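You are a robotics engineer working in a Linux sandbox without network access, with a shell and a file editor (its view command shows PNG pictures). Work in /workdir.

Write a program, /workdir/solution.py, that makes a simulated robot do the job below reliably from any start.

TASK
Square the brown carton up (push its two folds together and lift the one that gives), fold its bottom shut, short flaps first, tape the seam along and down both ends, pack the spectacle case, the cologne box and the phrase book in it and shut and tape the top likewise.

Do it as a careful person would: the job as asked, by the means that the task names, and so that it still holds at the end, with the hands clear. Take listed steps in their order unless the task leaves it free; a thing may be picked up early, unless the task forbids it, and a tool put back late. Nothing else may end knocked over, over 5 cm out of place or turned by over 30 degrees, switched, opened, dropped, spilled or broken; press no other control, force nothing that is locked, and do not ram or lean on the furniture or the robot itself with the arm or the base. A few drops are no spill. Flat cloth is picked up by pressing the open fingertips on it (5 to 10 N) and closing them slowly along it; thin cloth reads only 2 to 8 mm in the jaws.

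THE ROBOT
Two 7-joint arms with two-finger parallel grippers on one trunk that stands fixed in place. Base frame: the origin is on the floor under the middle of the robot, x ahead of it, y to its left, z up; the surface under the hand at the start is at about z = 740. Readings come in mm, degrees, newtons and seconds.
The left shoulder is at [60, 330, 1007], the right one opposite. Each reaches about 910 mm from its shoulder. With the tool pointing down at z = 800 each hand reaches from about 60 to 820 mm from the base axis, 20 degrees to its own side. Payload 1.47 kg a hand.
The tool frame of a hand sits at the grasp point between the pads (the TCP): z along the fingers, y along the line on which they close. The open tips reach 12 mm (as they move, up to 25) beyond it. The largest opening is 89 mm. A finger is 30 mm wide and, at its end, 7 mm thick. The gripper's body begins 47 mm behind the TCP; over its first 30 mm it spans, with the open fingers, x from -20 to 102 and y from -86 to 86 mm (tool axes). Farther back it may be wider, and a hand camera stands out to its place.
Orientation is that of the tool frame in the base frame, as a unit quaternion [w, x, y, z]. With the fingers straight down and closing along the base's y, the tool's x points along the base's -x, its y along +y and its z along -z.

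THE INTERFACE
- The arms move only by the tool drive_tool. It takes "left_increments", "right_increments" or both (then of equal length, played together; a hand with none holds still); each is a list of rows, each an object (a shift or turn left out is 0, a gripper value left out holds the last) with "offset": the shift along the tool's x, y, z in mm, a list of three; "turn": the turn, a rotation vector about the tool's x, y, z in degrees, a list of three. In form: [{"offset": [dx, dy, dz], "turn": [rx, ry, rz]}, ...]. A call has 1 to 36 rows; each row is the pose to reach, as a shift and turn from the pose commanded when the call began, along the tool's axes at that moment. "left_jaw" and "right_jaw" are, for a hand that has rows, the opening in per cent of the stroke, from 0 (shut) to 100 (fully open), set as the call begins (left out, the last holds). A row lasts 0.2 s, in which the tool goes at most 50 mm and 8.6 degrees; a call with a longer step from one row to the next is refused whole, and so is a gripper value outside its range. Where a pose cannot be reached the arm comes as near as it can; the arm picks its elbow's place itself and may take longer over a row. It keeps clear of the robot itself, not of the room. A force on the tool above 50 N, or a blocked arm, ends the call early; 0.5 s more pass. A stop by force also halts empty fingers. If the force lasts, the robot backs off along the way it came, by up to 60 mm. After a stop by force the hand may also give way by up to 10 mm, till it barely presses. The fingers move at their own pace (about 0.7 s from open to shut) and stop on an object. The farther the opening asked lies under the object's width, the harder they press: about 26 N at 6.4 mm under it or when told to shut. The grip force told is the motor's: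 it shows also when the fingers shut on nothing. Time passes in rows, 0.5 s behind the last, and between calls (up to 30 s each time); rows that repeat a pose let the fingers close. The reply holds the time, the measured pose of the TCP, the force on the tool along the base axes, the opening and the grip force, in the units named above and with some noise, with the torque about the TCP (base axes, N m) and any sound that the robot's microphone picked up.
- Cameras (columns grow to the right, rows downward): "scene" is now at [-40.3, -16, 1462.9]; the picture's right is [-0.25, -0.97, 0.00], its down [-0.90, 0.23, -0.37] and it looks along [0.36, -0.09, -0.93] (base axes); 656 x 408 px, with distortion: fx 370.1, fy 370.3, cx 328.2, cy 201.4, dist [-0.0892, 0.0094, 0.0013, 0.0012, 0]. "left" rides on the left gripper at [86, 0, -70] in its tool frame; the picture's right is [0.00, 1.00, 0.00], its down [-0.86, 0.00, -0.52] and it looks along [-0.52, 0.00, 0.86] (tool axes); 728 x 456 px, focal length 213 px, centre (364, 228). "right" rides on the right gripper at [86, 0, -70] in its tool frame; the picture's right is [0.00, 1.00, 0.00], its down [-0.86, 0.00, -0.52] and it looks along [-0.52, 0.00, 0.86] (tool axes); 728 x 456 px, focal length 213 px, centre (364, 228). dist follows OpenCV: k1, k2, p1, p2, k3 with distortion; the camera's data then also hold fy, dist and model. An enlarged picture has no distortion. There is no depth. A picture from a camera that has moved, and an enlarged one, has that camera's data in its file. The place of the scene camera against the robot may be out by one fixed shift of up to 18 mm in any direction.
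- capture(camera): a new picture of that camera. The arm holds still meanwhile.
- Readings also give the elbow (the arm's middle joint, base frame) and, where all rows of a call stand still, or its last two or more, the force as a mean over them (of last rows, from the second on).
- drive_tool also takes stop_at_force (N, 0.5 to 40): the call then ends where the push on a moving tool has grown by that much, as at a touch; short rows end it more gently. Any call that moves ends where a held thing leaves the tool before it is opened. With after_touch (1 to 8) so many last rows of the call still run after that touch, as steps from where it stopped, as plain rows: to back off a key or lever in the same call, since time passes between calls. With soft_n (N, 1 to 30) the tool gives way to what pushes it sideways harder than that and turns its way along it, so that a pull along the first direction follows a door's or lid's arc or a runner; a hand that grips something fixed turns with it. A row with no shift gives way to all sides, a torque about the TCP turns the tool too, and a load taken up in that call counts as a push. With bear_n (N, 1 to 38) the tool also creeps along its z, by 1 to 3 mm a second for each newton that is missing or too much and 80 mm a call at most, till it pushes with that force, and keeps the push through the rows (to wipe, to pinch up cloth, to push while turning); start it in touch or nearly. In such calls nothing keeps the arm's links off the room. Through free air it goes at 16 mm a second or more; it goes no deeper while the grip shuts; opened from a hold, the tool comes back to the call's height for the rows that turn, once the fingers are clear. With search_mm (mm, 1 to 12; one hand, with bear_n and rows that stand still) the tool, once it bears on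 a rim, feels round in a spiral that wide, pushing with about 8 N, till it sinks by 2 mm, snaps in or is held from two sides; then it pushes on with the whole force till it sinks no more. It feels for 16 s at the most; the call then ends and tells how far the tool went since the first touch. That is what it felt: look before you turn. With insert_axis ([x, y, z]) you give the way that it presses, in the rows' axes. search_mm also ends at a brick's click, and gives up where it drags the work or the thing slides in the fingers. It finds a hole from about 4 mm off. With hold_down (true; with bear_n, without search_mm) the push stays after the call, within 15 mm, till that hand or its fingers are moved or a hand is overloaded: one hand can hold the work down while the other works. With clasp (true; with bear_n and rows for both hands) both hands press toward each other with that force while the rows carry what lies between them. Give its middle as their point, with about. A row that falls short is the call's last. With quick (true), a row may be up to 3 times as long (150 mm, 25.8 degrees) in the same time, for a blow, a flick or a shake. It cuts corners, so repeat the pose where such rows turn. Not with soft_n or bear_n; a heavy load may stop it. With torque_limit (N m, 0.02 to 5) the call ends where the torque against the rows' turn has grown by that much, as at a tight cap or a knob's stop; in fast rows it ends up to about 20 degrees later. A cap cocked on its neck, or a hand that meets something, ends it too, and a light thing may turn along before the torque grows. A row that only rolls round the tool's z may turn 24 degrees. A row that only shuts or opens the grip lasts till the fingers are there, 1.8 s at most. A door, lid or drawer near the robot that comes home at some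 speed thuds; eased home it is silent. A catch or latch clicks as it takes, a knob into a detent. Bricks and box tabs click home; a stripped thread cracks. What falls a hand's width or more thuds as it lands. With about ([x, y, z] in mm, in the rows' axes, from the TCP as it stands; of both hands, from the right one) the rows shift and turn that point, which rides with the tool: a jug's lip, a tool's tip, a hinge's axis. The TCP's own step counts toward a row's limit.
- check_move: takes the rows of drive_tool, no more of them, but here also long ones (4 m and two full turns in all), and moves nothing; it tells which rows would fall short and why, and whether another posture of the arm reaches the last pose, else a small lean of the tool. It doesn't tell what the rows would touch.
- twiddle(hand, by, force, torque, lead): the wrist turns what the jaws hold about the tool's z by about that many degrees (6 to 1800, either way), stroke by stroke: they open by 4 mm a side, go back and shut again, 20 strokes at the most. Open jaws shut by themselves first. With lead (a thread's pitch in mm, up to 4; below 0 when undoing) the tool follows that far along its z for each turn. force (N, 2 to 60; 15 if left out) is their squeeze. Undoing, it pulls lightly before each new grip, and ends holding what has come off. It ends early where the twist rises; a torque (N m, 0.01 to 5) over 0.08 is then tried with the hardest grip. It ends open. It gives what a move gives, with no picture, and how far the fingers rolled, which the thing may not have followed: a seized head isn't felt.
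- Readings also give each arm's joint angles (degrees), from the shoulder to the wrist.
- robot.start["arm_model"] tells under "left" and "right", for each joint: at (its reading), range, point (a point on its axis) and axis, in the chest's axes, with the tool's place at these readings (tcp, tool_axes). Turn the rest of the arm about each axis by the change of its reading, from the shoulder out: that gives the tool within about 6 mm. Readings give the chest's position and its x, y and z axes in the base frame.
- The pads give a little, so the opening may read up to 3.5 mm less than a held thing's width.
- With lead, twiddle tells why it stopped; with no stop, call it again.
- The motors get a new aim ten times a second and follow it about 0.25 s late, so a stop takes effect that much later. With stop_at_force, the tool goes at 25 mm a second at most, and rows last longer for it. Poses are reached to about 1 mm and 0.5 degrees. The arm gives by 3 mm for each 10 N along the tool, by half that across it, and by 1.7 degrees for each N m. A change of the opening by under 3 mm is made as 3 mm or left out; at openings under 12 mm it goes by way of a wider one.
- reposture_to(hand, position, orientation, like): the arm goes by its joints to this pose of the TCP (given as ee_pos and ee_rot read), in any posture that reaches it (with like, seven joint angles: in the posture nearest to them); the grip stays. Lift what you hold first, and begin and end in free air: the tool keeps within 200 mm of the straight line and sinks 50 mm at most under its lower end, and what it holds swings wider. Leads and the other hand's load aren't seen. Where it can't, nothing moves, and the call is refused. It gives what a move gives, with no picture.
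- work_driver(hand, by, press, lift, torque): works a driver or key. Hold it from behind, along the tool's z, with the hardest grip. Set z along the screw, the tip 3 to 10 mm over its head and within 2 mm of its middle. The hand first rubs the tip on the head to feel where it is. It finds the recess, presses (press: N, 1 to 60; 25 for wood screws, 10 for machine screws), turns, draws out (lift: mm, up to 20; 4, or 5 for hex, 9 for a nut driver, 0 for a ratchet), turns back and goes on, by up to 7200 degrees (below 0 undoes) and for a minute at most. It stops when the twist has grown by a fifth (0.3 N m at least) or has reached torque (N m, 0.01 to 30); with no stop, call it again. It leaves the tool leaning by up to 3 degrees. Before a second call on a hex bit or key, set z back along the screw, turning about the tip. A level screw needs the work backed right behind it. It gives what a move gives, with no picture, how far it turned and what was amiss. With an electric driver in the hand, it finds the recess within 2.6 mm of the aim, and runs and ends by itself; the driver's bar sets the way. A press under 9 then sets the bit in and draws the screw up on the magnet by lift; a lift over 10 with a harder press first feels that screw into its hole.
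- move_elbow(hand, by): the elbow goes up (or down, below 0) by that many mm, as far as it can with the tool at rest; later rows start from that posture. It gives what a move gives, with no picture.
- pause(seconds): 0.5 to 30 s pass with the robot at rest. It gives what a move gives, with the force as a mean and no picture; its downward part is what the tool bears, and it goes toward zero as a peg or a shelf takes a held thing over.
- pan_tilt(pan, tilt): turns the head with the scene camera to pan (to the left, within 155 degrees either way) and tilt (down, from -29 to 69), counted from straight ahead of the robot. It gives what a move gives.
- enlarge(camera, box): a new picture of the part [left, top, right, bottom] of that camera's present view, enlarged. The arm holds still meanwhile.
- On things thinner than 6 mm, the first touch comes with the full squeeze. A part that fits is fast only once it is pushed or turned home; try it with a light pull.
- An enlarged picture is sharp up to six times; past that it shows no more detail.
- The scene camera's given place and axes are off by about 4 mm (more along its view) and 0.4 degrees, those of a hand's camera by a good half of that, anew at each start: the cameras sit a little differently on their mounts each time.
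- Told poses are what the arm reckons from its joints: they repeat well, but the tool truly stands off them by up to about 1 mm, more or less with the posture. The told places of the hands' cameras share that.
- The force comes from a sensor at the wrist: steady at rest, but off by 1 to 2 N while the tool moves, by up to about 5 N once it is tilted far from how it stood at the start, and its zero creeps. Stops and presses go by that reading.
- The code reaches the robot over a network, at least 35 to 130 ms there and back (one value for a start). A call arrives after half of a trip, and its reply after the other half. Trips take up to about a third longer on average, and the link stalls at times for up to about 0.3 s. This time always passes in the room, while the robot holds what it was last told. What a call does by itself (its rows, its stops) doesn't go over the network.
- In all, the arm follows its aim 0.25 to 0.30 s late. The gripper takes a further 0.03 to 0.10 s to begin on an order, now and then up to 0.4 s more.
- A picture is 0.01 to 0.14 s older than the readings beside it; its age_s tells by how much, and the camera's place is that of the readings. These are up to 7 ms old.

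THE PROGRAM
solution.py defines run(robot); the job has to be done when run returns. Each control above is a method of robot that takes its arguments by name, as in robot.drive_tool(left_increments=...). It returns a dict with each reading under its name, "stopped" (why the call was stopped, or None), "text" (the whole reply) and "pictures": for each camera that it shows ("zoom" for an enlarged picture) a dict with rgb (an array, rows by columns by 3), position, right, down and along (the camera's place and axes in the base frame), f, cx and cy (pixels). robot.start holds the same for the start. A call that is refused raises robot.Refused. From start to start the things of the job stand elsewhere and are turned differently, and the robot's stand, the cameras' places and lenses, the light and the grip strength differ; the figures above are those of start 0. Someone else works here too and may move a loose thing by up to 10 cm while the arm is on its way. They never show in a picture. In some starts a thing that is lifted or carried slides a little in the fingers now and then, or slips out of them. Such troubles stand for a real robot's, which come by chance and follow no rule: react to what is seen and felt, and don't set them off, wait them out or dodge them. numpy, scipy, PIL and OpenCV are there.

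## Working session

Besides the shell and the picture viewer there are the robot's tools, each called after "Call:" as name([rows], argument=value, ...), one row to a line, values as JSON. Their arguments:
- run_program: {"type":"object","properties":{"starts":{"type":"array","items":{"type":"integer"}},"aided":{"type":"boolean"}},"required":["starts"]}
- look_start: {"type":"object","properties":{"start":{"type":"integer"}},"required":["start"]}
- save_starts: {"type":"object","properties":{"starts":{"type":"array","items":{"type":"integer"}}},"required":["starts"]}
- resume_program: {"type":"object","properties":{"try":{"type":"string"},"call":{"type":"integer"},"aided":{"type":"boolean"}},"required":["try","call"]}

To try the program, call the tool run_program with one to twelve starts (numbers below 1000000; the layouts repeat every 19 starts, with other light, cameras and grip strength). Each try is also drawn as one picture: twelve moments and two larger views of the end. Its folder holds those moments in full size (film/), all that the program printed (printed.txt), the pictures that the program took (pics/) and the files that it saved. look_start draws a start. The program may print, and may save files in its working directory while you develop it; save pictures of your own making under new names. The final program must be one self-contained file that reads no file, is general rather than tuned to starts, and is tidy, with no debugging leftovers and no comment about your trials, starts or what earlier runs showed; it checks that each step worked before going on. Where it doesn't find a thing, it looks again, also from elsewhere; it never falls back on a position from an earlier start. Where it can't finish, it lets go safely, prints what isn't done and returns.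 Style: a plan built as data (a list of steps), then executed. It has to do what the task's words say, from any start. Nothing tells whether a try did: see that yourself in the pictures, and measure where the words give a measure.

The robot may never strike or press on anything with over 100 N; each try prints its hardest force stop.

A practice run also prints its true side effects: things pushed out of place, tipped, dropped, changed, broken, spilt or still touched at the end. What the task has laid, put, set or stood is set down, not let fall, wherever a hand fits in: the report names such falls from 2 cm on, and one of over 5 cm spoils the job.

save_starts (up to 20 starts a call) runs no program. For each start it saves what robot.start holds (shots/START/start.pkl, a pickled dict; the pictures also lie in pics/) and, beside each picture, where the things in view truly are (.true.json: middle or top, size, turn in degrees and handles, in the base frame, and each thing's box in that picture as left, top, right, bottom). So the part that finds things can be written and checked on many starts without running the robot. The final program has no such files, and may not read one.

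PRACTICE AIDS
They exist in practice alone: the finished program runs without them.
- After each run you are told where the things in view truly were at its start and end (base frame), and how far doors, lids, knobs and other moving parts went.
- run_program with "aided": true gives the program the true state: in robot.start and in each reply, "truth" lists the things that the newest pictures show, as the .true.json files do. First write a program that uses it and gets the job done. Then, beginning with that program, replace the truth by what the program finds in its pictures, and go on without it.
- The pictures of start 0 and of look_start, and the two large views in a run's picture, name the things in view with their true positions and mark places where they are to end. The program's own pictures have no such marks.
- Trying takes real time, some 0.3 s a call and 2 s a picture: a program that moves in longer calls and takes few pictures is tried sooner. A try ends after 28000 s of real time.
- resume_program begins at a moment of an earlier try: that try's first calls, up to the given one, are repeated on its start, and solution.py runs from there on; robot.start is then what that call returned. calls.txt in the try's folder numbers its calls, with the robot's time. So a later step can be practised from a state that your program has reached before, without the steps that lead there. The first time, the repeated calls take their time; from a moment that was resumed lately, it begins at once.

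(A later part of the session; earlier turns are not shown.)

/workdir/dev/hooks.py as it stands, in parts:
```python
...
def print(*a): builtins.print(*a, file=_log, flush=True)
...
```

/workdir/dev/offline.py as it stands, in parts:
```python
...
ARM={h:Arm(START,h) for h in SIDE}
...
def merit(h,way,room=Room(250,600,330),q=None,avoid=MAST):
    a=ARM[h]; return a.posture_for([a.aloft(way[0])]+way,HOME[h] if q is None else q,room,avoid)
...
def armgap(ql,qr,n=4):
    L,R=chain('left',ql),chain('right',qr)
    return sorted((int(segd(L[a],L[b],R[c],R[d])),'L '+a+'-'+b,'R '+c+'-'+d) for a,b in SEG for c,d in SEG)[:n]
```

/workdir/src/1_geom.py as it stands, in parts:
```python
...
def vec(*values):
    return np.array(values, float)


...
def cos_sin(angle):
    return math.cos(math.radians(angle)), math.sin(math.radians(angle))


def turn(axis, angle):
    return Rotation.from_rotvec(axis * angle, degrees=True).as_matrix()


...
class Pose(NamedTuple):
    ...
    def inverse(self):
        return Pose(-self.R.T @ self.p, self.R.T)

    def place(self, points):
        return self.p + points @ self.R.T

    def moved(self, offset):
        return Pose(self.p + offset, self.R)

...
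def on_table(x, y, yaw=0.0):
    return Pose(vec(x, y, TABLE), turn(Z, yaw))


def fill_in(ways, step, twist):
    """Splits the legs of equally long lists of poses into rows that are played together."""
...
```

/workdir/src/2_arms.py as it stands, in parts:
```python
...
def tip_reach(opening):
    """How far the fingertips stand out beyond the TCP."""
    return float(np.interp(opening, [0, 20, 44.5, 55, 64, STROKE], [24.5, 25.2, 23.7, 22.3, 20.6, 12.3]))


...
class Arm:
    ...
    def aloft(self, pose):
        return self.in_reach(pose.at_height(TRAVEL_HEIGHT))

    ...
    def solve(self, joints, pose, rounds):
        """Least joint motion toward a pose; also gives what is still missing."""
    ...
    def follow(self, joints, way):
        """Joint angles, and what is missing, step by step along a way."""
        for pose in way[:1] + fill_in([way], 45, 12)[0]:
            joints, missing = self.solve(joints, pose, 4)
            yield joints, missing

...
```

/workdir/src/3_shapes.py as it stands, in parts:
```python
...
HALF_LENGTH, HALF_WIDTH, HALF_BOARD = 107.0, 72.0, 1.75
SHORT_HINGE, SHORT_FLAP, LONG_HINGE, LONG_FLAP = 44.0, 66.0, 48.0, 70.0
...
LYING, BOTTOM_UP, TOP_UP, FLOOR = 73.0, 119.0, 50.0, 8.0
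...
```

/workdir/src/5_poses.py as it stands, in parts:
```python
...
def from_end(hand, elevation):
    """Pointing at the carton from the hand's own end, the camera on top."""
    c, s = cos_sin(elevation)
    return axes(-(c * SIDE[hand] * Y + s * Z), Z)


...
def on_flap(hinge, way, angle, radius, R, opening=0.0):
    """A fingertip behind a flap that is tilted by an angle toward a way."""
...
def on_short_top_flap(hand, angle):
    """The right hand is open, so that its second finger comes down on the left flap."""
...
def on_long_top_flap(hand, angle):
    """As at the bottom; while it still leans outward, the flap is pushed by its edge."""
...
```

```bash
cd /workdir && cat dev/build dev/r dev/hooks.py dev/truth_eyes.py dev/offline.py dev/ed.py dev/pic.py dev/topview.py dev/base.py; ls runs | tail -5; ls runs/040_start0; ls src
```

```text
#!/usr/bin/env python3
"""build [final] [truth] [v|vv] [from=RUN:STEP] [to=STEP] [extra=file]"""
import sys,glob,json,pickle,os
os.chdir('/workdir'); A=dict((a.split('=')+[1])[:2] for a in sys.argv[1:])
parts=sorted(glob.glob('src/*.py'))
s=''.join(open(p).read() for p in parts)
if 'truth' in A: s+=open('dev/truth_eyes.py').read()
if 'final' not in A:
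    s+=open('dev/hooks.py').read()
    if 'v' in A or 'vv' in A: s+='VERBOSE = %d\n'%(2 if 'vv' in A else 1)
    first,state,model=0,None,None
    if 'from' in A:
        run,first=map(int,A['from'].split(':')); d=glob.glob(f'runs/{run:03d}_*')[0]; state=json.load(open(f'{d}/state{first}.json'))
        st=pickle.load(open('shots/%d/start.pkl'%(int(d.split('start')[1])%19),'rb')); model={k:st[k] for k in('arm_model','chest position','chest axes')}
        print('resume',os.path.basename(d),state['n'])
    s+=f"resume({first}, {int(A.get('to',99))}, {state!r}, {model!r})\n"
    if 'extra' in A: s+=open(A['extra']).read()
open('solution.py','w').write(s); compile(s,'solution.py','exec')
#!/bin/bash
# r [cols w sel...] : log + sheet of newest run
cd /workdir; d=$(ls -d runs/* | tail -1); n=$(basename $d | cut -d_ -f1); date +%T; echo $d
f=$(find $d -name log.txt | head -1); cat $f | cut -c1-220
rm -f /tmp/s.png; [ $# -gt 0 ] && python3 2>/dev/null dev/pic.py $((10#$n)) "$@" >/dev/null
true

# ======================= dev hooks
import builtins, json, time, traceback, pickle
_log = open('log.txt', 'w'); np.set_printoptions(precision=1, suppress=True, linewidth=170)
def print(*a): builtins.print(*a, file=_log, flush=True)
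_call = Hands.call; _truth = open('truth.jsonl', 'w'); Hands.n = 0; VERBOSE = False
def _state(t):
    t = {x['name'].replace('brown carton ', ''): x for x in t}; g = lambda n: str(int(t[n]['now'])) if n in t else '?'; W = ('left', 'right', 'front', 'back')
    c = t.get('brown carton')
    return f"wall {g('left wall')} {g('right wall')} B " + ' '.join(g(w + ' bottom flap') for w in W) + ' T ' + ' '.join(g(w + ' top flap') for w in W) + (f" {[int(v) for v in c['centre']]} {c['yaw']:.0f} {c['tilt']}" if c else '')
def _logged(self, name, **k):
    r = _call(self, name, **k); Hands.n += 1
    for l in r['text'].split('\n'):
        key = l.split(':')[0]
        if not (key.startswith(('left_', 'right_', 'chest', 'head p', 'time', 'taken', 'stops so far', 'hardest press')) or 'joints allow' in key or 'cy of its own' in l or 'as was asked' in l or l in ('heard: rip', 'heard: snap') or 'tool changed' in l) and l.strip(): print(f'   {Hands.n} >>', l[:170])
    if r.get('truth') and name in ('capture', 'enlarge'): _truth.write(json.dumps({'n': Hands.n, 'time': r.get('time'), 'truth': r['truth']}) + '\n'); _truth.flush()
    if name == 'reposture_to': print(f"   {Hands.n} {k['hand'][0]} q", np.array(r[k['hand'] + '_joint angles']).astype(int), *(['like', np.array(k['like']).astype(int)] if np.abs(np.array(r[k['hand'] + '_joint angles']) - k['like']).max() > 10 else []), f'merit {Arm.last:.0f}')
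    if VERBOSE and name == 'drive_tool':
        for h in SIDE:
            if h + '_increments' in k: print(f'   {Hands.n} {h[0]}', self.pose(h).p, 'F', self.force(h), 'w', self.opening(h), *([self.joints(h).astype(int)] if VERBOSE > 1 else []))
    return r
Hands.call = _logged
_pf = Arm.posture_for
def _pf2(self, *a):
    r = _pf(self, *a); Arm.last = r[0]; return r
Arm.posture_for = _pf2
def peek(job, tag=''):
    r = job.hands.call('capture', camera='scene')
    if r.get('truth'): print('   peek', tag, _state(r['truth']), *(['FL', job.hands.force('left'), 'FR', job.hands.force('right')] if tag != '' else []))
def _save(job, i):
    json.dump({'n': Hands.n, 'things': {n: [*p.p[:2], p.yaw] for n, p in job.things.items()}, 'room': list(map(float, job.room)), **{k: [*getattr(job, k).p[:2], getattr(job, k).yaw] for k in ('carton', 'site', 'gun_home') if getattr(job, k) is not None}}, open(f'state{i}.json', 'w'))
def _wrap(i, title, step):
    def f(job, *a):
        print(f'== {i} {title} call {Hands.n} t {job.hands.reply["time"]:.0f}')
        _save(job, i)
        try: step(job, *a)
        except Trouble: print('   at', [f'{f.name}:{f.lineno}' for f in traceback.extract_tb(__import__('sys').exc_info()[2])][1:]); raise
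        finally: peek(job)
        _save(job, i + 1)
    return f
PLAN = [(t, _wrap(i, t, s), *a) for i, (t, s, *a) in enumerate(PLAN)]
def resume(first, last, state, model):
    global PLAN
    PLAN = PLAN[first:last]; init = Job.__init__
    def f(self, robot):
        robot.start = {**robot.start, **model} if state else robot.start
        if 'left_ee_pos' not in robot.start: robot.start = {**robot.start, **robot.pause(seconds=.5)}
        init(self, robot)
        if state:
            Hands.n = state['n']; self.things = {n: on_table(*v) for n, v in state['things'].items()}; self.room = Room(*state['room'])
            for k in ('carton', 'site', 'gun_home'): setattr(self, k, on_table(*state[k]))
    Job.__init__ = f

class Eyes:
    """dev: true state"""
    def __init__(self, hands): self.hands = hands; self.T = {}
    def grab(self, cam):
        r = self.hands.call('capture', camera=cam); t = {t['name'].replace('brown carton ', ''): t for t in r['truth']}; self.T.update(t); return t
    def thing(self, name, t):
        t = t['red tape gun' if name == 'tape gun' else name]
        if name == 'tape gun': return on_table(*t['centre'][:2], t['yaw']) @ Pose(vec(141.5, -50.2, 0), np.eye(3))
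        return on_table(*t['centre'][:2], t['yaw'] + (90 if t['size'][0] < t['size'][1] else 0))
    def carton(self, shape, t, guess):
        g = lambda n: np.array(t[n]['centre'])
        if 'brown carton' in t: yaw = t['brown carton']['yaw'] + 90
        else:
            a = next(t[n]['axis'] for n in t if n.startswith(('front', 'back')) and 'flap' in n); yaw = math.degrees(math.atan2(-a[0], a[1])); yaw = (yaw + 90) % 180 - 90
        R = turn(Z, yaw)
        if shape == 'flat': c = g('brown carton') - 70 * R[:, 1] if 'brown carton' in t else g('back wall') + 70 * R[:, 1]
        elif 'left wall' in t and 'right wall' in t: c = (g('left wall') + g('right wall')) / 2
        elif 'brown carton' in t and 'back wall' in t: c = (g('brown carton') + g('back wall')) / 2
        else:
            n = next(n for n in ('left wall', 'right wall', 'back wall', 'brown carton') if n in t); c = g(n); d = guess.inverse().place(c)
            c = c - (R[:, 1] * 107 * np.sign(d[1]) if n in ('left wall', 'right wall') else R[:, 0] * 72 * np.sign(d[0]) * (shape not in ('tube', 'on its side')))
        return on_table(*c[:2], yaw)
    def survey(self):
        self.hands.call('pan_tilt', pan=-22, tilt=56); t = self.grab('scene')
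        things = {n: self.thing(n, t) for n in list(ITEMS) + ['tape gun']}
        leaf = t.get('carton leaflet'); back = leaf['centre'][0] - 95 - 210 * abs(cos_sin(leaf['yaw'])[0]) if leaf else 650
        return self.carton('flat', t, None), things, Room(250, back, 330)
    def locate(self, shape, guess, cams):
        t = {}
        for cam in cams + ['scene']: t.update(self.grab(cam))
        if shape in ITEMS or shape == 'tape gun':
            p = self.thing(shape, t)
            return p if shape == 'tape gun' or p.gap(guess)[1] < 90 else p @ Pose(np.zeros(3), turn(Z, 180))
        return self.carton(shape, t, guess)

def choose_site(flat, things, room):
    pts = []
    for n, p in things.items():
        if n == 'tape gun': loc = [(-103 + 54 * cos_sin(a)[0], 59 + 54 * cos_sin(a)[1], 0) for a in range(0, 360, 20)] + [(u, 44, 0) for u in range(-294, 0, 20)]
        else: l, w, _ = ITEMS[n].size; loc = [(a * l / 2, b * w / 2, 0) for a in np.linspace(-1, 1, 7) for b in (-1, 1)]
        pts.append(p.place(np.array(loc, float)))
    pts = np.vstack(pts); x = min(405, room.back - 135)
    def merit(y):
        d = np.abs(pts[:, :2] - [x, y]); c = min(np.max(d - [118, 177], 1).min(), np.max(d - [90, 225], 1).min())
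        return min(c, 40) - 0.05 * abs(y + 230)
    return on_table(x, max(range(-340, -60, 5), key=merit))
import glob,pickle,sys,json
exec(''.join(open(p).read() for p in sorted(glob.glob('/workdir/src/*.py'))))
np.set_printoptions(precision=1,suppress=True,linewidth=170)
START=pickle.load(open('/workdir/shots/0/start.pkl','rb'))
ARM={h:Arm(START,h) for h in SIDE}
HOME={'left':vec(-42,-38,-5,123,-3,94,-46),'right':vec(6,-50,-30,121,-23,103,-19)}
def merit(h,way,room=Room(250,600,330),q=None,avoid=MAST):
    a=ARM[h]; return a.posture_for([a.aloft(way[0])]+way,HOME[h] if q is None else q,room,avoid)
def trace(h,way,q,room=Room(250,600,330)):
    a=ARM[h]; j=q[None]; prev=a.aloft(way[0])
    for i,pose in enumerate(way):
        worst=0
        for p in fill_in([[prev,pose]],45,12)[0]: j,miss=a.solve(j,p,4); worst=max(worst,miss[0])
        prev=pose; pts=a.forward(j)[2][0]
        print(i,pose.p,j[0].astype(int),'lim %.0f clr %.0f miss %.0f'%(np.minimum(j-a.limits[:,0],a.limits[:,1]-j).min(),a.clearance(j,room,MAST)[0],worst),'wrist',pts[5].astype(int),'elbow',pts[3].astype(int))
def chain(h,q):
    p,R,pts,ax=ARM[h].forward(q[None]); p,R,pts=p[0],R[0],pts[0]
    return {'sh':pts[1],'j3':pts[2],'elb':pts[3],'j5':pts[4],'wr':pts[5],'j7':p-247*R[:,2],'fl':p-150*R[:,2],'tcp':p,'cam':p+R@vec(91,0,-81)}
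def segd(a,b,c,d):
    t=np.linspace(0,1,15)[:,None]; return np.linalg.norm((a+t*(b-a))[:,None]-(c+t*(d-c))[None],axis=2).min()
SEG=[('sh','j3'),('j3','elb'),('elb','j5'),('j5','wr'),('wr','j7'),('j7','fl'),('fl','tcp'),('fl','cam')]
def armgap(ql,qr,n=4):
    L,R=chain('left',ql),chain('right',qr)
    return sorted((int(segd(L[a],L[b],R[c],R[d])),'L '+a+'-'+b,'R '+c+'-'+d) for a,b in SEG for c,d in SEG)[:n]
def sub(path,a,b,n=1):
    path='/workdir/src/'+path if '/' not in path else path
    s=open(path).read(); assert a in s,(path,a); open(path,'w').write(s.replace(a,b) if n==0 else s.replace(a,b,n))
def between(path,a,b,new):
    path='/workdir/src/'+path if '/' not in path else path
    s=open(path).read(); i=s.index(a); j=s.index(b,i+1) if b else len(s); open(path,'w').write(s[:i]+new+s[j:])
G,A,S,E,P,J='1_geom.py','2_arms.py','3_shapes.py','4_eyes.py','5_poses.py','6_job.py'
import json, numpy as np, cv2
from PIL import Image
def load(path):
    d=json.load(open(path[:-4]+'.json')); d={k:(np.array(v) if isinstance(v,list) else v) for k,v in d.items()}
    d['rgb']=np.array(Image.open(path).convert('RGB')); return d
def ray(c,uv):
    uv=np.atleast_2d(np.asarray(uv,float)); fy=c.get('fy',c['f'])
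    if 'dist' in c and c['dist'] is not None:
        K=np.array([[c['f'],0,c['cx']],[0,fy,c['cy']],[0,0,1.]])
        xy=cv2.undistortPoints(uv[:,None,:],K,np.asarray(c['dist'],float))[:,0]
    else: xy=(uv-[c['cx'],c['cy']])/[c['f'],fy]
    return xy[:,:1]*c['right']+xy[:,1:]*c['down']+c['along']
def onz(c,uv,z):
    d=ray(c,uv); return c['position']+d*((z-c['position'][2])/d[:,2:])
def proj(c,P):
    Q=np.atleast_2d(P)-c['position']; z=Q@c['along']; x=Q@c['right']/z; y=Q@c['down']/z
    if 'dist' in c and c['dist'] is not None:
        k1,k2,p1,p2,k3=c['dist']; r2=x*x+y*y; g=1+k1*r2+k2*r2*r2+k3*r2**3
        x,y=x*g+2*p1*x*y+p2*(r2+2*x*x), y*g+p1*(r2+2*y*y)+2*p2*x*y
    return np.c_[x*c['f']+c['cx'],y*c.get('fy',c['f'])+c['cy']]
def tri(obs):
    A=np.zeros((3,3)); b=np.zeros(3)
    for c,uv in obs:
        d=ray(c,uv)[0]; d/=np.linalg.norm(d); M=np.eye(3)-np.outer(d,d); A+=M; b+=M@c['position']
    return np.linalg.solve(A,b)
def sheet(paths,out,cols=3,w=600):
    ims=[]
    for p in paths:
        im=np.array(Image.open(p).convert('RGB')); im=cv2.resize(im,(w,int(w*456/728)),interpolation=cv2.INTER_AREA)
        cv2.putText(im,p.split('/')[-1][:-4],(4,14),0,0.5,(255,255,0),1); ims.append(im)
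    while len(ims)%cols: ims.append(ims[0]*0)
    Image.fromarray(np.vstack([np.hstack(ims[i:i+cols]) for i in range(0,len(ims),cols)])).save(out)
if __name__=='__main__':
    import sys,glob
    run=sys.argv[1]; run=glob.glob(f'/workdir/runs/{int(run):03d}_*')[0]
    cols=int(sys.argv[2]); w=int(sys.argv[3])
    ps=sorted(glob.glob(run+'/pics/*.png'))
    sel=sys.argv[4:]
    def ok(p):
        n=p.split('/')[-1]; k=int(n.split('_')[0])
        if not sel: return k>0
        kinds=[s for s in sel if s.isalpha()]; rs=[s for s in sel if not s.isalpha()]
        if kinds and not any(s in n for s in kinds): return False
        if not rs: return k>0
        return any((int(s.split('-')[0])<=k<=int(s.split('-')[-1])) for s in rs)
    ps=[p for p in ps if ok(p)]; print(len(ps),[p.split('/')[-1][:-4] for p in ps])
    sheet(ps,'/tmp/s.png',cols,w)
import sys,json,numpy as np,cv2
sys.path.insert(0,'/workdir/dev')
from pic import *
def top(c,z=740,x=(100,1000),y=(-900,600),s=3.):
    xs=np.arange(x[1],x[0],-s); ys=np.arange(y[1],y[0],-s)
    P=np.stack(np.broadcast_arrays(xs[:,None],ys[None,:],z*1.),-1)
    uv=proj(c,P.reshape(-1,3)).reshape(*P.shape[:2],2).astype(np.float32)
    return cv2.remap(c['rgb'],uv[...,0],uv[...,1],cv2.INTER_LINEAR)
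if __name__=='__main__':
    ims=[]
    for k in range(19):
        c=load(f'/workdir/shots/{k}/pics/000_scene.png'); im=top(c,s=3.4)
        im=np.clip(im*(110/np.percentile(im,80)),0,255).astype(np.uint8).copy()
        px=lambda p:(int((600-p[1])/3.4),int((1000-p[0])/3.4))
        T={}
        for cam in('scene','left','right'):
            T.update({t['name']:t for t in json.load(open(f'/workdir/shots/{k}/pics/000_{cam}.true.json'))['things']})
        for n,t in T.items():
            if 'size' in t and 'centre' in t and n!='brown carton':
                a=np.radians(t['yaw']); R=np.array([[np.cos(a),-np.sin(a)],[np.sin(a),np.cos(a)]])
                P=np.array([[1,1],[1,-1],[-1,-1],[-1,1]])*t['size'][:2]/2@R.T+t['centre'][:2]
                cv2.polylines(im,[np.array([px(p) for p in P])],True,(0,255,255),1)
        for xx in (200,400,600,800):
            for yy in range(-800,601,200): cv2.circle(im,px((xx,yy)),1,(255,255,0) if yy else (255,0,0),-1)
        cv2.putText(im,str(k),(4,14),0,.5,(255,255,0),1); ims.append(im)
    ims.append(ims[0]*0)
    Image.fromarray(np.vstack([np.hstack(ims[i:i+4]) for i in range(0,20,4)])).save('/tmp/s.png')
import json, math
import numpy as np
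from scipy.spatial.transform import Rotation as Rot

def unit(v):
    v = np.asarray(v, float); return v / np.linalg.norm(v)
def frame(z, x):
    z = unit(z); x = np.asarray(x, float); x = unit(x - z * (x @ z))
    return np.column_stack([x, np.cross(z, x), z])
def quat2R(q): return Rot.from_quat([q[1], q[2], q[3], q[0]]).as_matrix()
def R2quat(R):
    q = Rot.from_matrix(R).as_quat(); return [float(q[3]), float(q[0]), float(q[1]), float(q[2])]
def rot(axis, deg): return Rot.from_rotvec(unit(axis) * math.radians(deg)).as_matrix()

class Bot:
    def __init__(s, robot):
        s.r = robot; s.last = robot.start
        s.cmd = {h: s.meas(h) for h in ('left', 'right')}
    def meas(s, h): return np.array(s.last[h + '_ee_pos'], float), quat2R(s.last[h + '_ee_rot'])
    def call(s, name, **k):
        s.last = getattr(s.r, name)(**k); return s.last
    def rows(s, h, poses):
        p0, R0 = s.cmd[h]
        return [{'offset': [float(v) for v in R0.T @ (p - p0)], 'turn': [float(v) for v in Rot.from_matrix(R0.T @ R).as_rotvec(degrees=True)]} for p, R in poses]
    def line(s, a, b, step=40, turn=8):
        (p0, R0), (p1, R1) = a, b
        rv = Rot.from_matrix(R0.T @ R1).as_rotvec()
        n = max(1, math.ceil(max(np.linalg.norm(p1 - p0) / step, np.degrees(np.linalg.norm(rv)) / turn)))
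        return [(p0 + (p1 - p0) * i / n, R0 @ Rot.from_rotvec(rv * i / n).as_matrix()) for i in range(1, n + 1)]
    def play(s, paths, jaw=None, **k):
        n = max(len(p) for p in paths.values())
        paths = {h: p + [p[-1]] * (n - len(p)) for h, p in paths.items()}
        for i in range(0, n, 36):
            a = {h + '_increments': s.rows(h, p[i:i + 36]) for h, p in paths.items()}
            if jaw and i == 0: a.update({h + '_jaw': v for h, v in jaw.items()})
            r = s.call('drive_tool', **a, **k)
            for h, p in paths.items(): s.cmd[h] = p[i:i + 36][-1]
            if r['stopped']:
                print('STOPPED', r['stopped'])
                for h in paths: s.cmd[h] = s.meas(h)
                break
        return s.last
    def go(s, h, p=None, R=None, step=40, jaw=None, **k):
        p = s.cmd[h][0] if p is None else np.asarray(p, float); R = s.cmd[h][1] if R is None else R
        r = s.play({h: s.line(s.cmd[h], (p, R), step)}, None if jaw is None else {h: jaw}, **k)
        m = s.meas(h)
        print('go', h, p.round(1), 'err', (m[0] - p).round(1), np.degrees(Rot.from_matrix(m[1].T @ R).magnitude()).round(1), 'F', r[h + '_contact_force'], 'w', r[h + '_width'], 'q', r[h + '_joint angles'])
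        return r
def truth(r): return {t['name']: t for t in r['truth']}
036_start0
037_start0
038_start0
039_start0
040_start0
calls.txt
film
film.png
log.txt
pics
printed.txt
solution.py
state10.json
state11.json
state12.json
state6.json
state7.json
state8.json
state9.json
truth.jsonl
1_geom.py
2_arms.py
3_shapes.py
5_poses.py
6_job.py
```

```bash
cd /workdir
cat runs/040_start0/log.txt | tail -40 | cut -c1-220; cat runs/040_start0/state12.json
```

```text
== 6 lay it on its side call 198 t 325
   200 l q [ 66 -17 -15 135 -26   3 -34] merit 18
   201 r q [  22  -65  -47  142    7   60 -121] like [ 42 -87 -51 141 -22  63 -96] merit 16
   peek  wall 87 87 B 94 94 90 90 T 0 0 0 0 [407, -258, 885] -90 180
== 7 stand it top up call 219 t 362
   221 l q [ 28 -19  26 136  21   4 -69] merit 5
   222 r q [  25  -65  -48  141    6   60 -122] like [ 43 -86 -52 140 -21  64 -97] merit 3
   peek  wall 87 87 B 93 92 90 ? T 0 0 0 0 [480, -259, 790] -91 90
== 8 spread the top flaps call 239 t 398
   241 l q [ -5  28  78  91 -16  50 -19] merit 28
   242 r q [ 70 -43 -57 113  -2  81 -72] merit 26
   peek  wall 87 87 B 93 92 90 90 T 0 0 -43 -42 [478, -255, 790] -88 90
== 9 pack the spectacle case call 252 t 418
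   254 r q [ -8 -44 -24 122 -16  99 -29] merit 25
   256 l q [-10 -28  29 112  13  92  27] merit 21
width 53.8
seated at [ 0.1 -0.8  2. ]
   peek  wall 87 87 B 90 90 90 90 T 0 0 -43 -42 [478, -255, 790] -88 90
== 10 pack the cologne box call 272 t 453
   274 l q [ 20 -17  25 106   7  89  16] merit 18
width 55.0
seated at [ 0.5 -0.4 -0.8]
   peek  wall 87 87 B 90 90 90 90 T 0 0 -43 -42 [478, -255, 790] -88 90
== 11 pack the phrase book call 290 t 481
   292 l q [  0 -46 -27 121 -20 101 -23] merit 25
   294 r q [ 18  20  34  67 -11  95 -64] merit 14
width 58.1
seated at [ 0.3 -0.1  0.1]
   peek  wall 87 87 B 90 90 90 90 T 0 0 -43 -42 [478, -255, 790] -88 90
== 12 fold the top shut call 310 t 519
   312 l q [ -10   16   52   89 -142  -48  110] merit 18
   313 r q [-14 -19   9 109   3  90  -6] merit 28
   peek short wall 87 87 B 90 90 90 90 T 94 91 -43 -42 [479, -253, 790] -88 90 FL [0.2 1.6 4.1] FR [ 0.8 -0.3  3.1]
   peek held wall 87 87 B 89 89 90 90 T 102 107 -43 -42 [479, -253, 790] -88 90 FL [ 0.1 -0.3  0. ] FR [-2.9  3.4 15.6]
   332 >> left hand out of reach, approached as far as the arm can: row 10 (row 10: the arm would meet the other arm; short by 9.0 mm and 0.0 degrees)
   at ['shut_top:673', 'follow:529', 'move:292', 'play:283', 'require:26']
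   peek  wall 87 87 B 89 89 90 90 T 102 107 -43 -2 [479, -253, 790] -88 90
Could not fold the top shut: a pose is out of reach.
Not done: fold the top shut; tape the top; take the hands clear.
{"n": 310, "things": {"spectacle case": [381.0, 153.0, 10.999999999999998], "cologne box": [289.0, 31.0, -28.0], "phrase book": [539.0, 101.0, 115.0], "tape gun": [587.1523661089502, -637.940793686408, -13.999999999999998]}, "room": [250.0, 650.0, 330.0], "carton": [406.5, -260.5, 2.0], "site": [405.0, -260.0, 0.0], "gun_home": [587.1523661089502, -637.940793686408, -13.999999999999998]}
```

View /workdir/runs/040_start0/film.png

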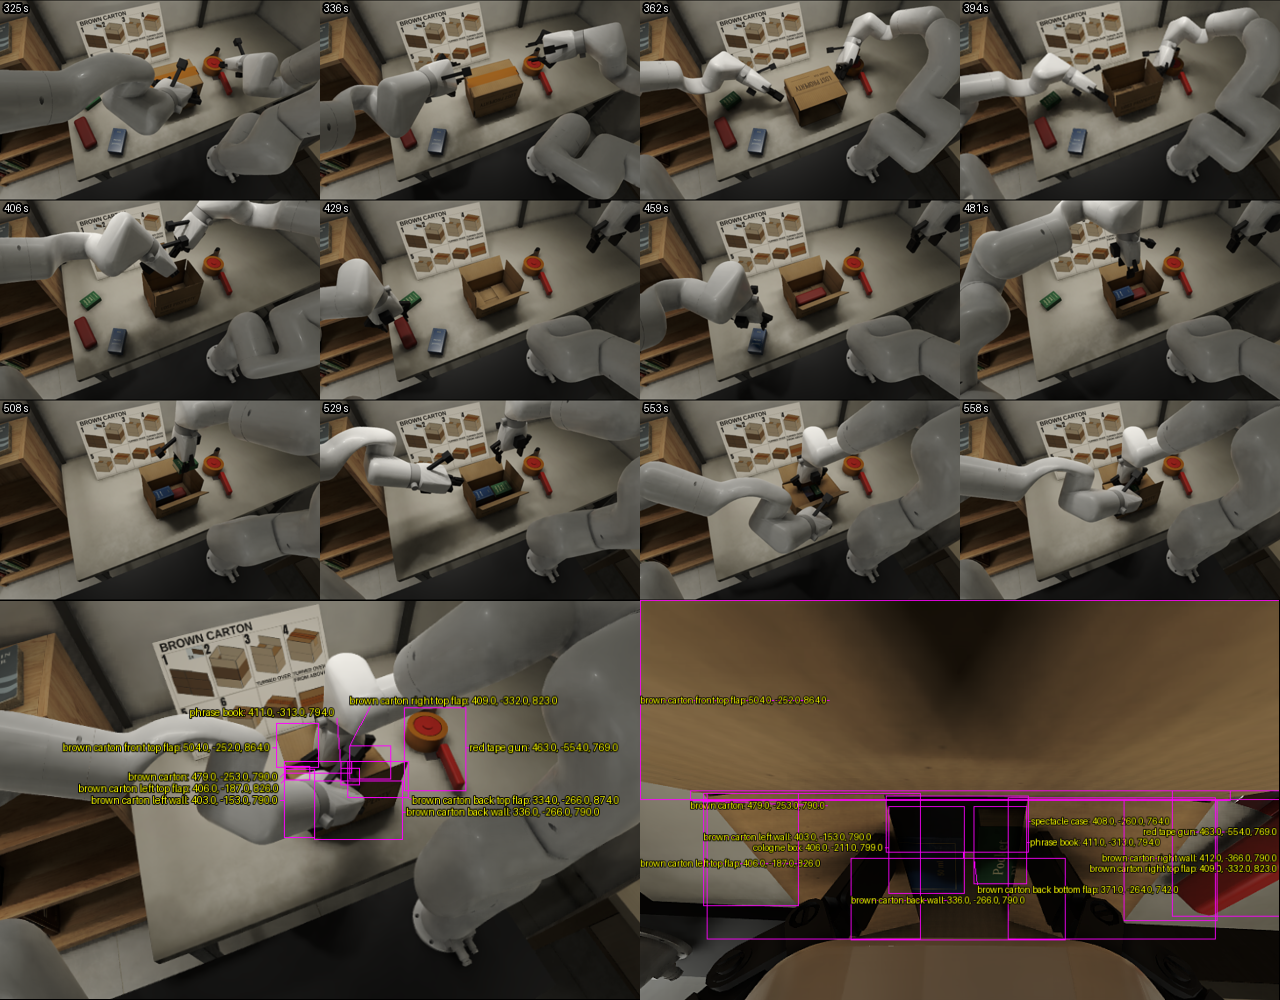

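```bash
cd /workdir && tail -c 1500 runs/040_start0/calls.txt; cat > /tmp/t.py <<'EOF'
exec(open('/workdir/dev/offline.py').read())
C=on_table(406.5,-260.5,2)
qr=vec(-14,-19,9,109,3,90,-6)
hold=C@on_short_top_flap('right',94).moved(-8*Z)
for p in fill_in([[ARM['right'].aloft(hold),hold]],45,12)[0]: qr=ARM['right'].solve(qr[None],p,6)[0][0]
print(qr)
ql=vec(-10,16,52,89,-142,-48,110)
way=[C@on_short_top_flap('left',a) for a in (-22,99)]+[C@on_long_top_flap('left',a) for a in (-55,-25,-2,30,62,90)]
prev=ARM['left'].aloft(way[0])
for w in way:
    for p in fill_in([[prev,w]],45,12)[0]: ql=ARM['left'].solve(ql[None],p,6)[0][0]
    prev=w; print(w.p,ql.astype(int),armgap(ql,qr,3))
EOF
python3 /tmp/t.py
```

```text
41.7 s capture
267 442.7 s drive_tool
268 445.7 s drive_tool
269 448.8 s drive_tool
270 449.8 s drive_tool
271 453.0 s drive_tool
272 453.1 s capture
273 454.8 s drive_tool
274 457.3 s reposture_to
275 459.3 s drive_tool
276 459.3 s capture
277 459.4 s capture
278 460.2 s drive_tool
279 461.2 s pause
280 463.4 s drive_tool
281 465.2 s drive_tool
282 470.6 s drive_tool
283 470.7 s capture
284 470.7 s capture
285 471.5 s drive_tool
286 474.1 s drive_tool
287 477.5 s drive_tool
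288 478.5 s drive_tool
289 481.3 s drive_tool
290 481.4 s capture
291 483.0 s drive_tool
292 486.7 s reposture_to
293 488.7 s drive_tool
294 491.8 s reposture_to
295 494.6 s drive_tool
296 494.6 s capture
297 494.7 s capture
298 495.5 s drive_tool
299 496.6 s pause
300 498.8 s drive_tool
301 501.4 s drive_tool
302 508.0 s drive_tool
303 508.0 s capture
304 508.1 s capture
305 508.9 s drive_tool
306 511.7 s drive_tool
307 514.8 s drive_tool
308 515.8 s drive_tool
309 518.6 s drive_tool
310 518.6 s capture
311 520.0 s drive_tool
312 524.5 s reposture_to
313 527.3 s reposture_to
314 528.9 s drive_tool
315 528.9 s capture
316 529.0 s capture
317 529.0 s capture
318 529.8 s drive_tool
319 530.9 s pause
320 532.7 s drive_tool
321 538.5 s drive_tool
322 538.5 s capture
323 539.8 s drive_tool
324 541.2 s drive_tool
325 542.6 s drive_tool
326 544.0 s drive_tool
327 545.4 s drive_tool
328 546.8 s drive_tool
329 548.2 s drive_tool
330 553.4 s drive_tool
331 553.4 s capture
332 557.7 s drive_tool
333 557.8 s capture
[-10.2  -5.9  21.3 147.1   3.4  38.4   6.3]
[ 386.1 -105.   881.6] [ -21   48   61  116 -137  -13   71] [(159, 'L fl-tcp', 'R fl-tcp'), (173, 'L fl-cam', 'R j7-fl'), (174, 'L fl-cam', 'R fl-cam')]
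[ 388.6 -177.9  856.5] [  -5   54   54  105 -135   -9   71] [(90, 'L fl-tcp', 'R fl-tcp'), (103, 'L fl-cam', 'R fl-cam'), (103, 'L fl-cam', 'R fl-tcp')]
[ 255.9 -228.7  878.9] [  -1   48   76  126 -124   39   94] [(134, 'L fl-cam', 'R elb-j5'), (135, 'L fl-cam', 'R j5-wr'), (135, 'L fl-cam', 'R wr-j7')]
[ 283.6 -227.8  902.2] [  -5   47   77  124 -119   35   88] [(102, 'L fl-cam', 'R elb-j5'), (102, 'L fl-cam', 'R j5-wr'), (102, 'L fl-cam', 'R wr-j7')]
[ 310.7 -226.8  908.7] [  -6   47   76  122 -117   32   84] [(82, 'L fl-cam', 'R elb-j5'), (82, 'L fl-cam', 'R j5-wr'), (82, 'L fl-cam', 'R wr-j7')]
[ 344.6 -225.6  906.1] [  -7   49   74  118 -117   29   80] [(73, 'L fl-cam', 'R elb-j5'), (73, 'L fl-cam', 'R j5-wr'), (73, 'L fl-cam', 'R wr-j7')]
[ 367.8 -224.8  891. ] [  -6   52   71  116 -119   28   78] [(68, 'L fl-tcp', 'R fl-tcp'), (71, 'L fl-cam', 'R j7-fl'), (76, 'L fl-cam', 'R fl-cam')]
[ 380.3 -224.4  867. ] [  -5   55   68  114 -123   27   79] [(58, 'L fl-tcp', 'R fl-tcp'), (61, 'L fl-cam', 'R fl-cam'), (61, 'L fl-cam', 'R fl-tcp')]
```

```bash
cd /workdir && cat >> dev/offline.py <<'EOF'
def hand_boxes(w):
    t=tip_reach(w); h=w/2; k=float(np.interp(w,[0,55,64,88.7],[52,75,78.5,86]))
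    B=[]
    for s in(-1,1):
        B+=[(-15,15,*sorted((s*h,s*(h+7))),t-9,t),(-15,15,*sorted((s*h,s*(h+13))),t-43,t-9),(-20,20,*sorted((s*h*.7,s*(h+13+k)/2)),t-60,t-43),(-20,20,*sorted((s*20,s*k)),t-85,t-58)]
    return np.array(B+[(-38,38,-52,52,-110,-47),(-42,42,-42,42,-280,-110),(70,106,-15,15,-97,-65),(38,80,-10,10,-125,-95),(-57,-32,-17,17,-120,-80)],float)
def hand_points(w):
    out=[]
    for b in hand_boxes(w):
        g=np.stack(np.meshgrid(*[np.linspace(b[2*i],b[2*i+1],max(2,int((b[2*i+1]-b[2*i])/14)+1)) for i in range(3)]),-1).reshape(-1,3); out.append(g)
    return np.vstack(out)
def box_dist(P,B):
    c=(B[:,0::2]+B[:,1::2])/2; h=(B[:,1::2]-B[:,0::2])/2; d=np.abs(P[:,None]-c)-h
    return (np.linalg.norm(np.maximum(d,0),axis=2)+np.minimum(d.max(2),0)).min(1)
def hand_gap(a,wa,b,wb): return box_dist((b.inverse()@a).place(hand_points(wa)),hand_boxes(wb)).min()
EOF
cat > /tmp/t.py <<'EOF'
exec(open('/workdir/dev/offline.py').read())
def near(R,along,angle,rad=55):
    pose=on_flap(vec(0,along,TOP_UP+LONG_HINGE)-HALF_WIDTH*X,X,max(angle,0),rad,R); c,s=cos_sin(min(angle,0))
    return pose.moved(LONG_FLAP*(s*X+(c-1)*Z))
def flap_gap(pose,angle):
    P=pose.place(hand_points(0)); P=P[hand_points(0)[:,2]<0]
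    F=Pose(vec(-72,0,98),turn(Y,angle)).inverse().place(P)
    return min(box_dist(F,np.array([[-2,2,-105,105,0,70.]])).min(),box_dist(P,np.array([[-74,74,-109,109,0,100.]])).min())
hold=on_short_top_flap('right',94).moved(-12*Z); print(hold.p)
res=[]
for az in(15,30,45,60):
  for el in(30,40,50):
    for roll in(0,45,-45,90,-90,135,-135,180):
      R=turn(Z,az)@from_end('left',el)@turn(Z,roll)
      for along in(20,45):
        g=min(hand_gap(near(R,along,a),0,hold,88.7) for a in(0,30,62))
        f=min(flap_gap(near(R,along,a),max(a,-43)) for a in(-43,0,30,62,90))
        res.append((int(g),int(f),az,el,roll,along))
for r in sorted([r for r in res if r[1]>=6],reverse=True)[:45]: print(r)
print([r for r in res if r[2:5]==(30,40,0)])
EOF
python3 /tmp/t.py
```

```text
[20.  -0.  92.2]
(4, 10, 60, 40, 45, 45)
(4, 10, 60, 40, 45, 20)
(4, 10, 60, 40, -135, 45)
(4, 10, 60, 40, -135, 20)
(4, 8, 45, 40, 45, 45)
(4, 8, 45, 40, -135, 45)
(3, 15, 60, 50, 90, 45)
(3, 15, 60, 50, -90, 45)
(2, 8, 45, 40, 45, 20)
(2, 8, 45, 40, -135, 20)
(2, 7, 45, 50, 45, 45)
(2, 7, 45, 50, -135, 45)
(1, 13, 60, 50, 45, 45)
(1, 13, 60, 50, -135, 45)
(1, 12, 45, 30, 180, 45)
(1, 12, 45, 30, 180, 20)
(1, 12, 45, 30, 0, 45)
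(1, 12, 45, 30, 0, 20)
(0, 18, 60, 50, 180, 45)
(0, 15, 45, 50, 90, 45)
(0, 15, 45, 50, -90, 45)
(0, 12, 60, 30, 180, 45)
(0, 12, 60, 30, 180, 20)
(0, 12, 60, 30, 0, 45)
(0, 12, 60, 30, 0, 20)
(0, 6, 30, 40, 135, 45)
(0, 6, 30, 40, -45, 45)
(-1, 16, 60, 50, 135, 45)
(-1, 16, 60, 50, -45, 45)
(-1, 16, 60, 40, 180, 45)
(-1, 16, 60, 40, 180, 20)
(-1, 16, 60, 40, 0, 45)
(-1, 16, 60, 40, 0, 20)
(-1, 16, 45, 40, 180, 45)
(-1, 16, 45, 40, 180, 20)
(-1, 16, 45, 40, 0, 45)
(-1, 12, 45, 50, 135, 45)
(-1, 12, 45, 50, -45, 45)
(-2, 18, 60, 50, 180, 20)
(-2, 16, 45, 50, 180, 45)
(-2, 10, 45, 40, 135, 45)
(-2, 10, 45, 40, -45, 45)
(-2, 9, 60, 40, 135, 45)
(-2, 9, 60, 40, 135, 20)
(-2, 9, 60, 40, -45, 45)
[(-5, 5, 30, 40, 0, 20), (-1, 5, 30, 40, 0, 45)]
```

```bash
cd /workdir && cat > /tmp/t.py <<'EOF'
exec(open('/workdir/dev/offline.py').read())
def near(R,along,angle,rad=50):
    pose=on_flap(vec(0,along,TOP_UP+LONG_HINGE)-HALF_WIDTH*X,X,max(angle,0),rad,R); c,s=cos_sin(min(angle,0))
    return pose.moved(LONG_FLAP*(s*X+(c-1)*Z))
def flap_gap(pose,angle):
    P=pose.place(hand_points(0)); P=P[hand_points(0)[:,2]<0]
    F=Pose(vec(-72,0,98),turn(Y,angle)).inverse().place(P)
    return min(box_dist(F,np.array([[-2,2,-105,105,0,70.]])).min(),box_dist(P,np.array([[-74,74,-109,109,0,100.]])).min())
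hold=on_short_top_flap('right',94).moved(-12*Z+15*X); print(hold.p)
res=[]
for az in(15,30,45,60):
  for el in(30,40,50):
    for roll in(0,45,-45,90,-90,135,-135,180):
      R=turn(Z,az)@from_end('left',el)@turn(Z,roll)
      for along in(20,):
        g=min(hand_gap(near(R,along,a),0,hold,88.7) for a in(0,30,55))
        f=min(flap_gap(near(R,along,a),max(a,-43)) for a in(-43,0,30,62,90))
        res.append((int(g),int(f),az,el,roll,along))
short=lambda C:[C@on_short_top_flap('left',a) for a in(-22,50,99)]
for r in sorted([r for r in res if r[1]>=6],reverse=True)[:22]:
    g,f,az,el,roll,along=r; R=turn(Z,az)@from_end('left',el)@turn(Z,roll); out=[]
    for C in(on_table(405,-260),on_table(370,-330),on_table(370,-150)):
        way=short(C)+[C@near(R,along,a) for a in(-55,0,55)]
        m,q=merit('left',way+[C@near(R,along,90)])
        mr,qr=merit('right',[C@hold])
        *_,(qr,_)=ARM['right'].follow(qr[None],[ARM['right'].aloft(C@hold),C@hold])
        gap=min(armgap(j[0],qr[0],1)[0] for j,_ in list(ARM['left'].follow(q[None],[ARM['left'].aloft(way[0])]+way))[-8:] ) if q is not None else None
        out.append((int(m),gap))
    print(r,out)
EOF
python3 /tmp/t.py
```

```text
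[35.  -0.  92.2]
(24, 12, 60, 30, 180, 20) [(-16, (95, 'L fl-tcp', 'R fl-tcp')), (-30, (95, 'L fl-tcp', 'R fl-tcp')), (-5, (95, 'L fl-tcp', 'R fl-tcp'))]
(24, 12, 60, 30, 0, 20) [(16, (95, 'L fl-tcp', 'R fl-tcp')), (17, (95, 'L fl-tcp', 'R fl-tcp')), (-17, (95, 'L fl-tcp', 'R fl-tcp'))]
(22, 12, 45, 40, 180, 20) [(9, (91, 'L fl-tcp', 'R fl-tcp')), (-8, (91, 'L fl-tcp', 'R fl-tcp')), (6, (91, 'L fl-tcp', 'R fl-tcp'))]
(22, 12, 45, 30, 180, 20) [(-23, (94, 'L fl-tcp', 'R fl-tcp')), (-21, (94, 'L fl-tcp', 'R fl-tcp')), (1, (94, 'L fl-tcp', 'R fl-tcp'))]
(22, 12, 45, 30, 0, 20) [(16, (94, 'L fl-tcp', 'R fl-tcp')), (16, (94, 'L fl-tcp', 'R fl-tcp')), (7, (94, 'L fl-tcp', 'R fl-tcp'))]
(20, 16, 60, 40, 180, 20) [(7, (91, 'L fl-tcp', 'R fl-tcp')), (-13, (91, 'L fl-tcp', 'R fl-tcp')), (10, (91, 'L fl-tcp', 'R fl-tcp'))]
(20, 16, 60, 40, 0, 20) [(16, (82, 'L fl-cam', 'R elb-j5')), (17, (91, 'L fl-tcp', 'R fl-tcp')), (-15, (91, 'L fl-tcp', 'R fl-tcp'))]
(20, 10, 60, 40, 45, 20) [(16, (91, 'L fl-tcp', 'R fl-tcp')), (17, (91, 'L fl-tcp', 'R fl-tcp')), (-7, (91, 'L fl-tcp', 'R fl-tcp'))]
(20, 10, 60, 40, -135, 20) [(-3, (91, 'L fl-tcp', 'R fl-tcp')), (-3, (75, 'L elb-j5', 'R sh-j3')), (-15, (91, 'L fl-tcp', 'R fl-tcp'))]
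(20, 8, 45, 40, 45, 20) [(16, (91, 'L fl-tcp', 'R fl-tcp')), (17, (91, 'L fl-tcp', 'R fl-tcp')), (2, (91, 'L fl-tcp', 'R fl-tcp'))]
(20, 8, 45, 40, -135, 20) [(-1, (91, 'L fl-tcp', 'R fl-tcp')), (-2, (91, 'L fl-tcp', 'R fl-tcp')), (-2, (91, 'L fl-tcp', 'R fl-tcp'))]
(19, 12, 45, 40, 0, 20) [(16, (83, 'L fl-cam', 'R elb-j5')), (17, (91, 'L fl-tcp', 'R fl-tcp')), (4, (91, 'L fl-tcp', 'R fl-tcp'))]
(19, 10, 60, 40, 135, 20) [(-18, (90, 'L fl-tcp', 'R fl-tcp')), (-28, (90, 'L fl-tcp', 'R fl-tcp')), (-6, (90, 'L fl-tcp', 'R fl-tcp'))]
(19, 10, 60, 40, -45, 20) [(11, (90, 'L fl-tcp', 'R fl-tcp')), (14, (90, 'L fl-tcp', 'R fl-tcp')), (-15, (90, 'L fl-tcp', 'R fl-tcp'))]
(18, 14, 60, 50, 180, 20) [(24, (87, 'L fl-tcp', 'R fl-tcp')), (12, (87, 'L fl-tcp', 'R fl-tcp')), (24, (87, 'L fl-tcp', 'R fl-tcp'))]
(18, 12, 45, 50, 180, 20) [(24, (87, 'L fl-tcp', 'R fl-tcp')), (19, (87, 'L fl-tcp', 'R fl-tcp')), (17, (87, 'L fl-tcp', 'R fl-tcp'))]
(18, 9, 45, 40, 135, 20) [(16, (89, 'L fl-tcp', 'R fl-tcp')), (-20, (89, 'L fl-tcp', 'R fl-tcp')), (5, (89, 'L fl-tcp', 'R fl-tcp'))]
(18, 9, 45, 40, -45, 20) [(16, (89, 'L fl-tcp', 'R fl-tcp')), (17, (89, 'L fl-tcp', 'R fl-tcp')), (0, (89, 'L fl-tcp', 'R fl-tcp'))]
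(15, 16, 60, 50, 135, 20) [(12, (87, 'L fl-tcp', 'R fl-tcp')), (-8, (87, 'L fl-tcp', 'R fl-tcp')), (7, (87, 'L fl-tcp', 'R fl-tcp'))]
(15, 16, 60, 50, -45, 20) [(12, (87, 'L fl-tcp', 'R fl-tcp')), (15, (87, 'L fl-tcp', 'R fl-tcp')), (-1, (87, 'L fl-tcp', 'R fl-tcp'))]
(15, 10, 45, 50, 135, 20) [(21, (87, 'L fl-tcp', 'R fl-tcp')), (2, (87, 'L fl-tcp', 'R fl-tcp')), (11, (87, 'L fl-tcp', 'R fl-tcp'))]
(15, 10, 45, 50, -45, 20) [(16, (87, 'L fl-cam', 'R fl-cam')), (17, (87, 'L fl-cam', 'R fl-cam')), (6, (87, 'L fl-cam', 'R fl-cam'))]
```

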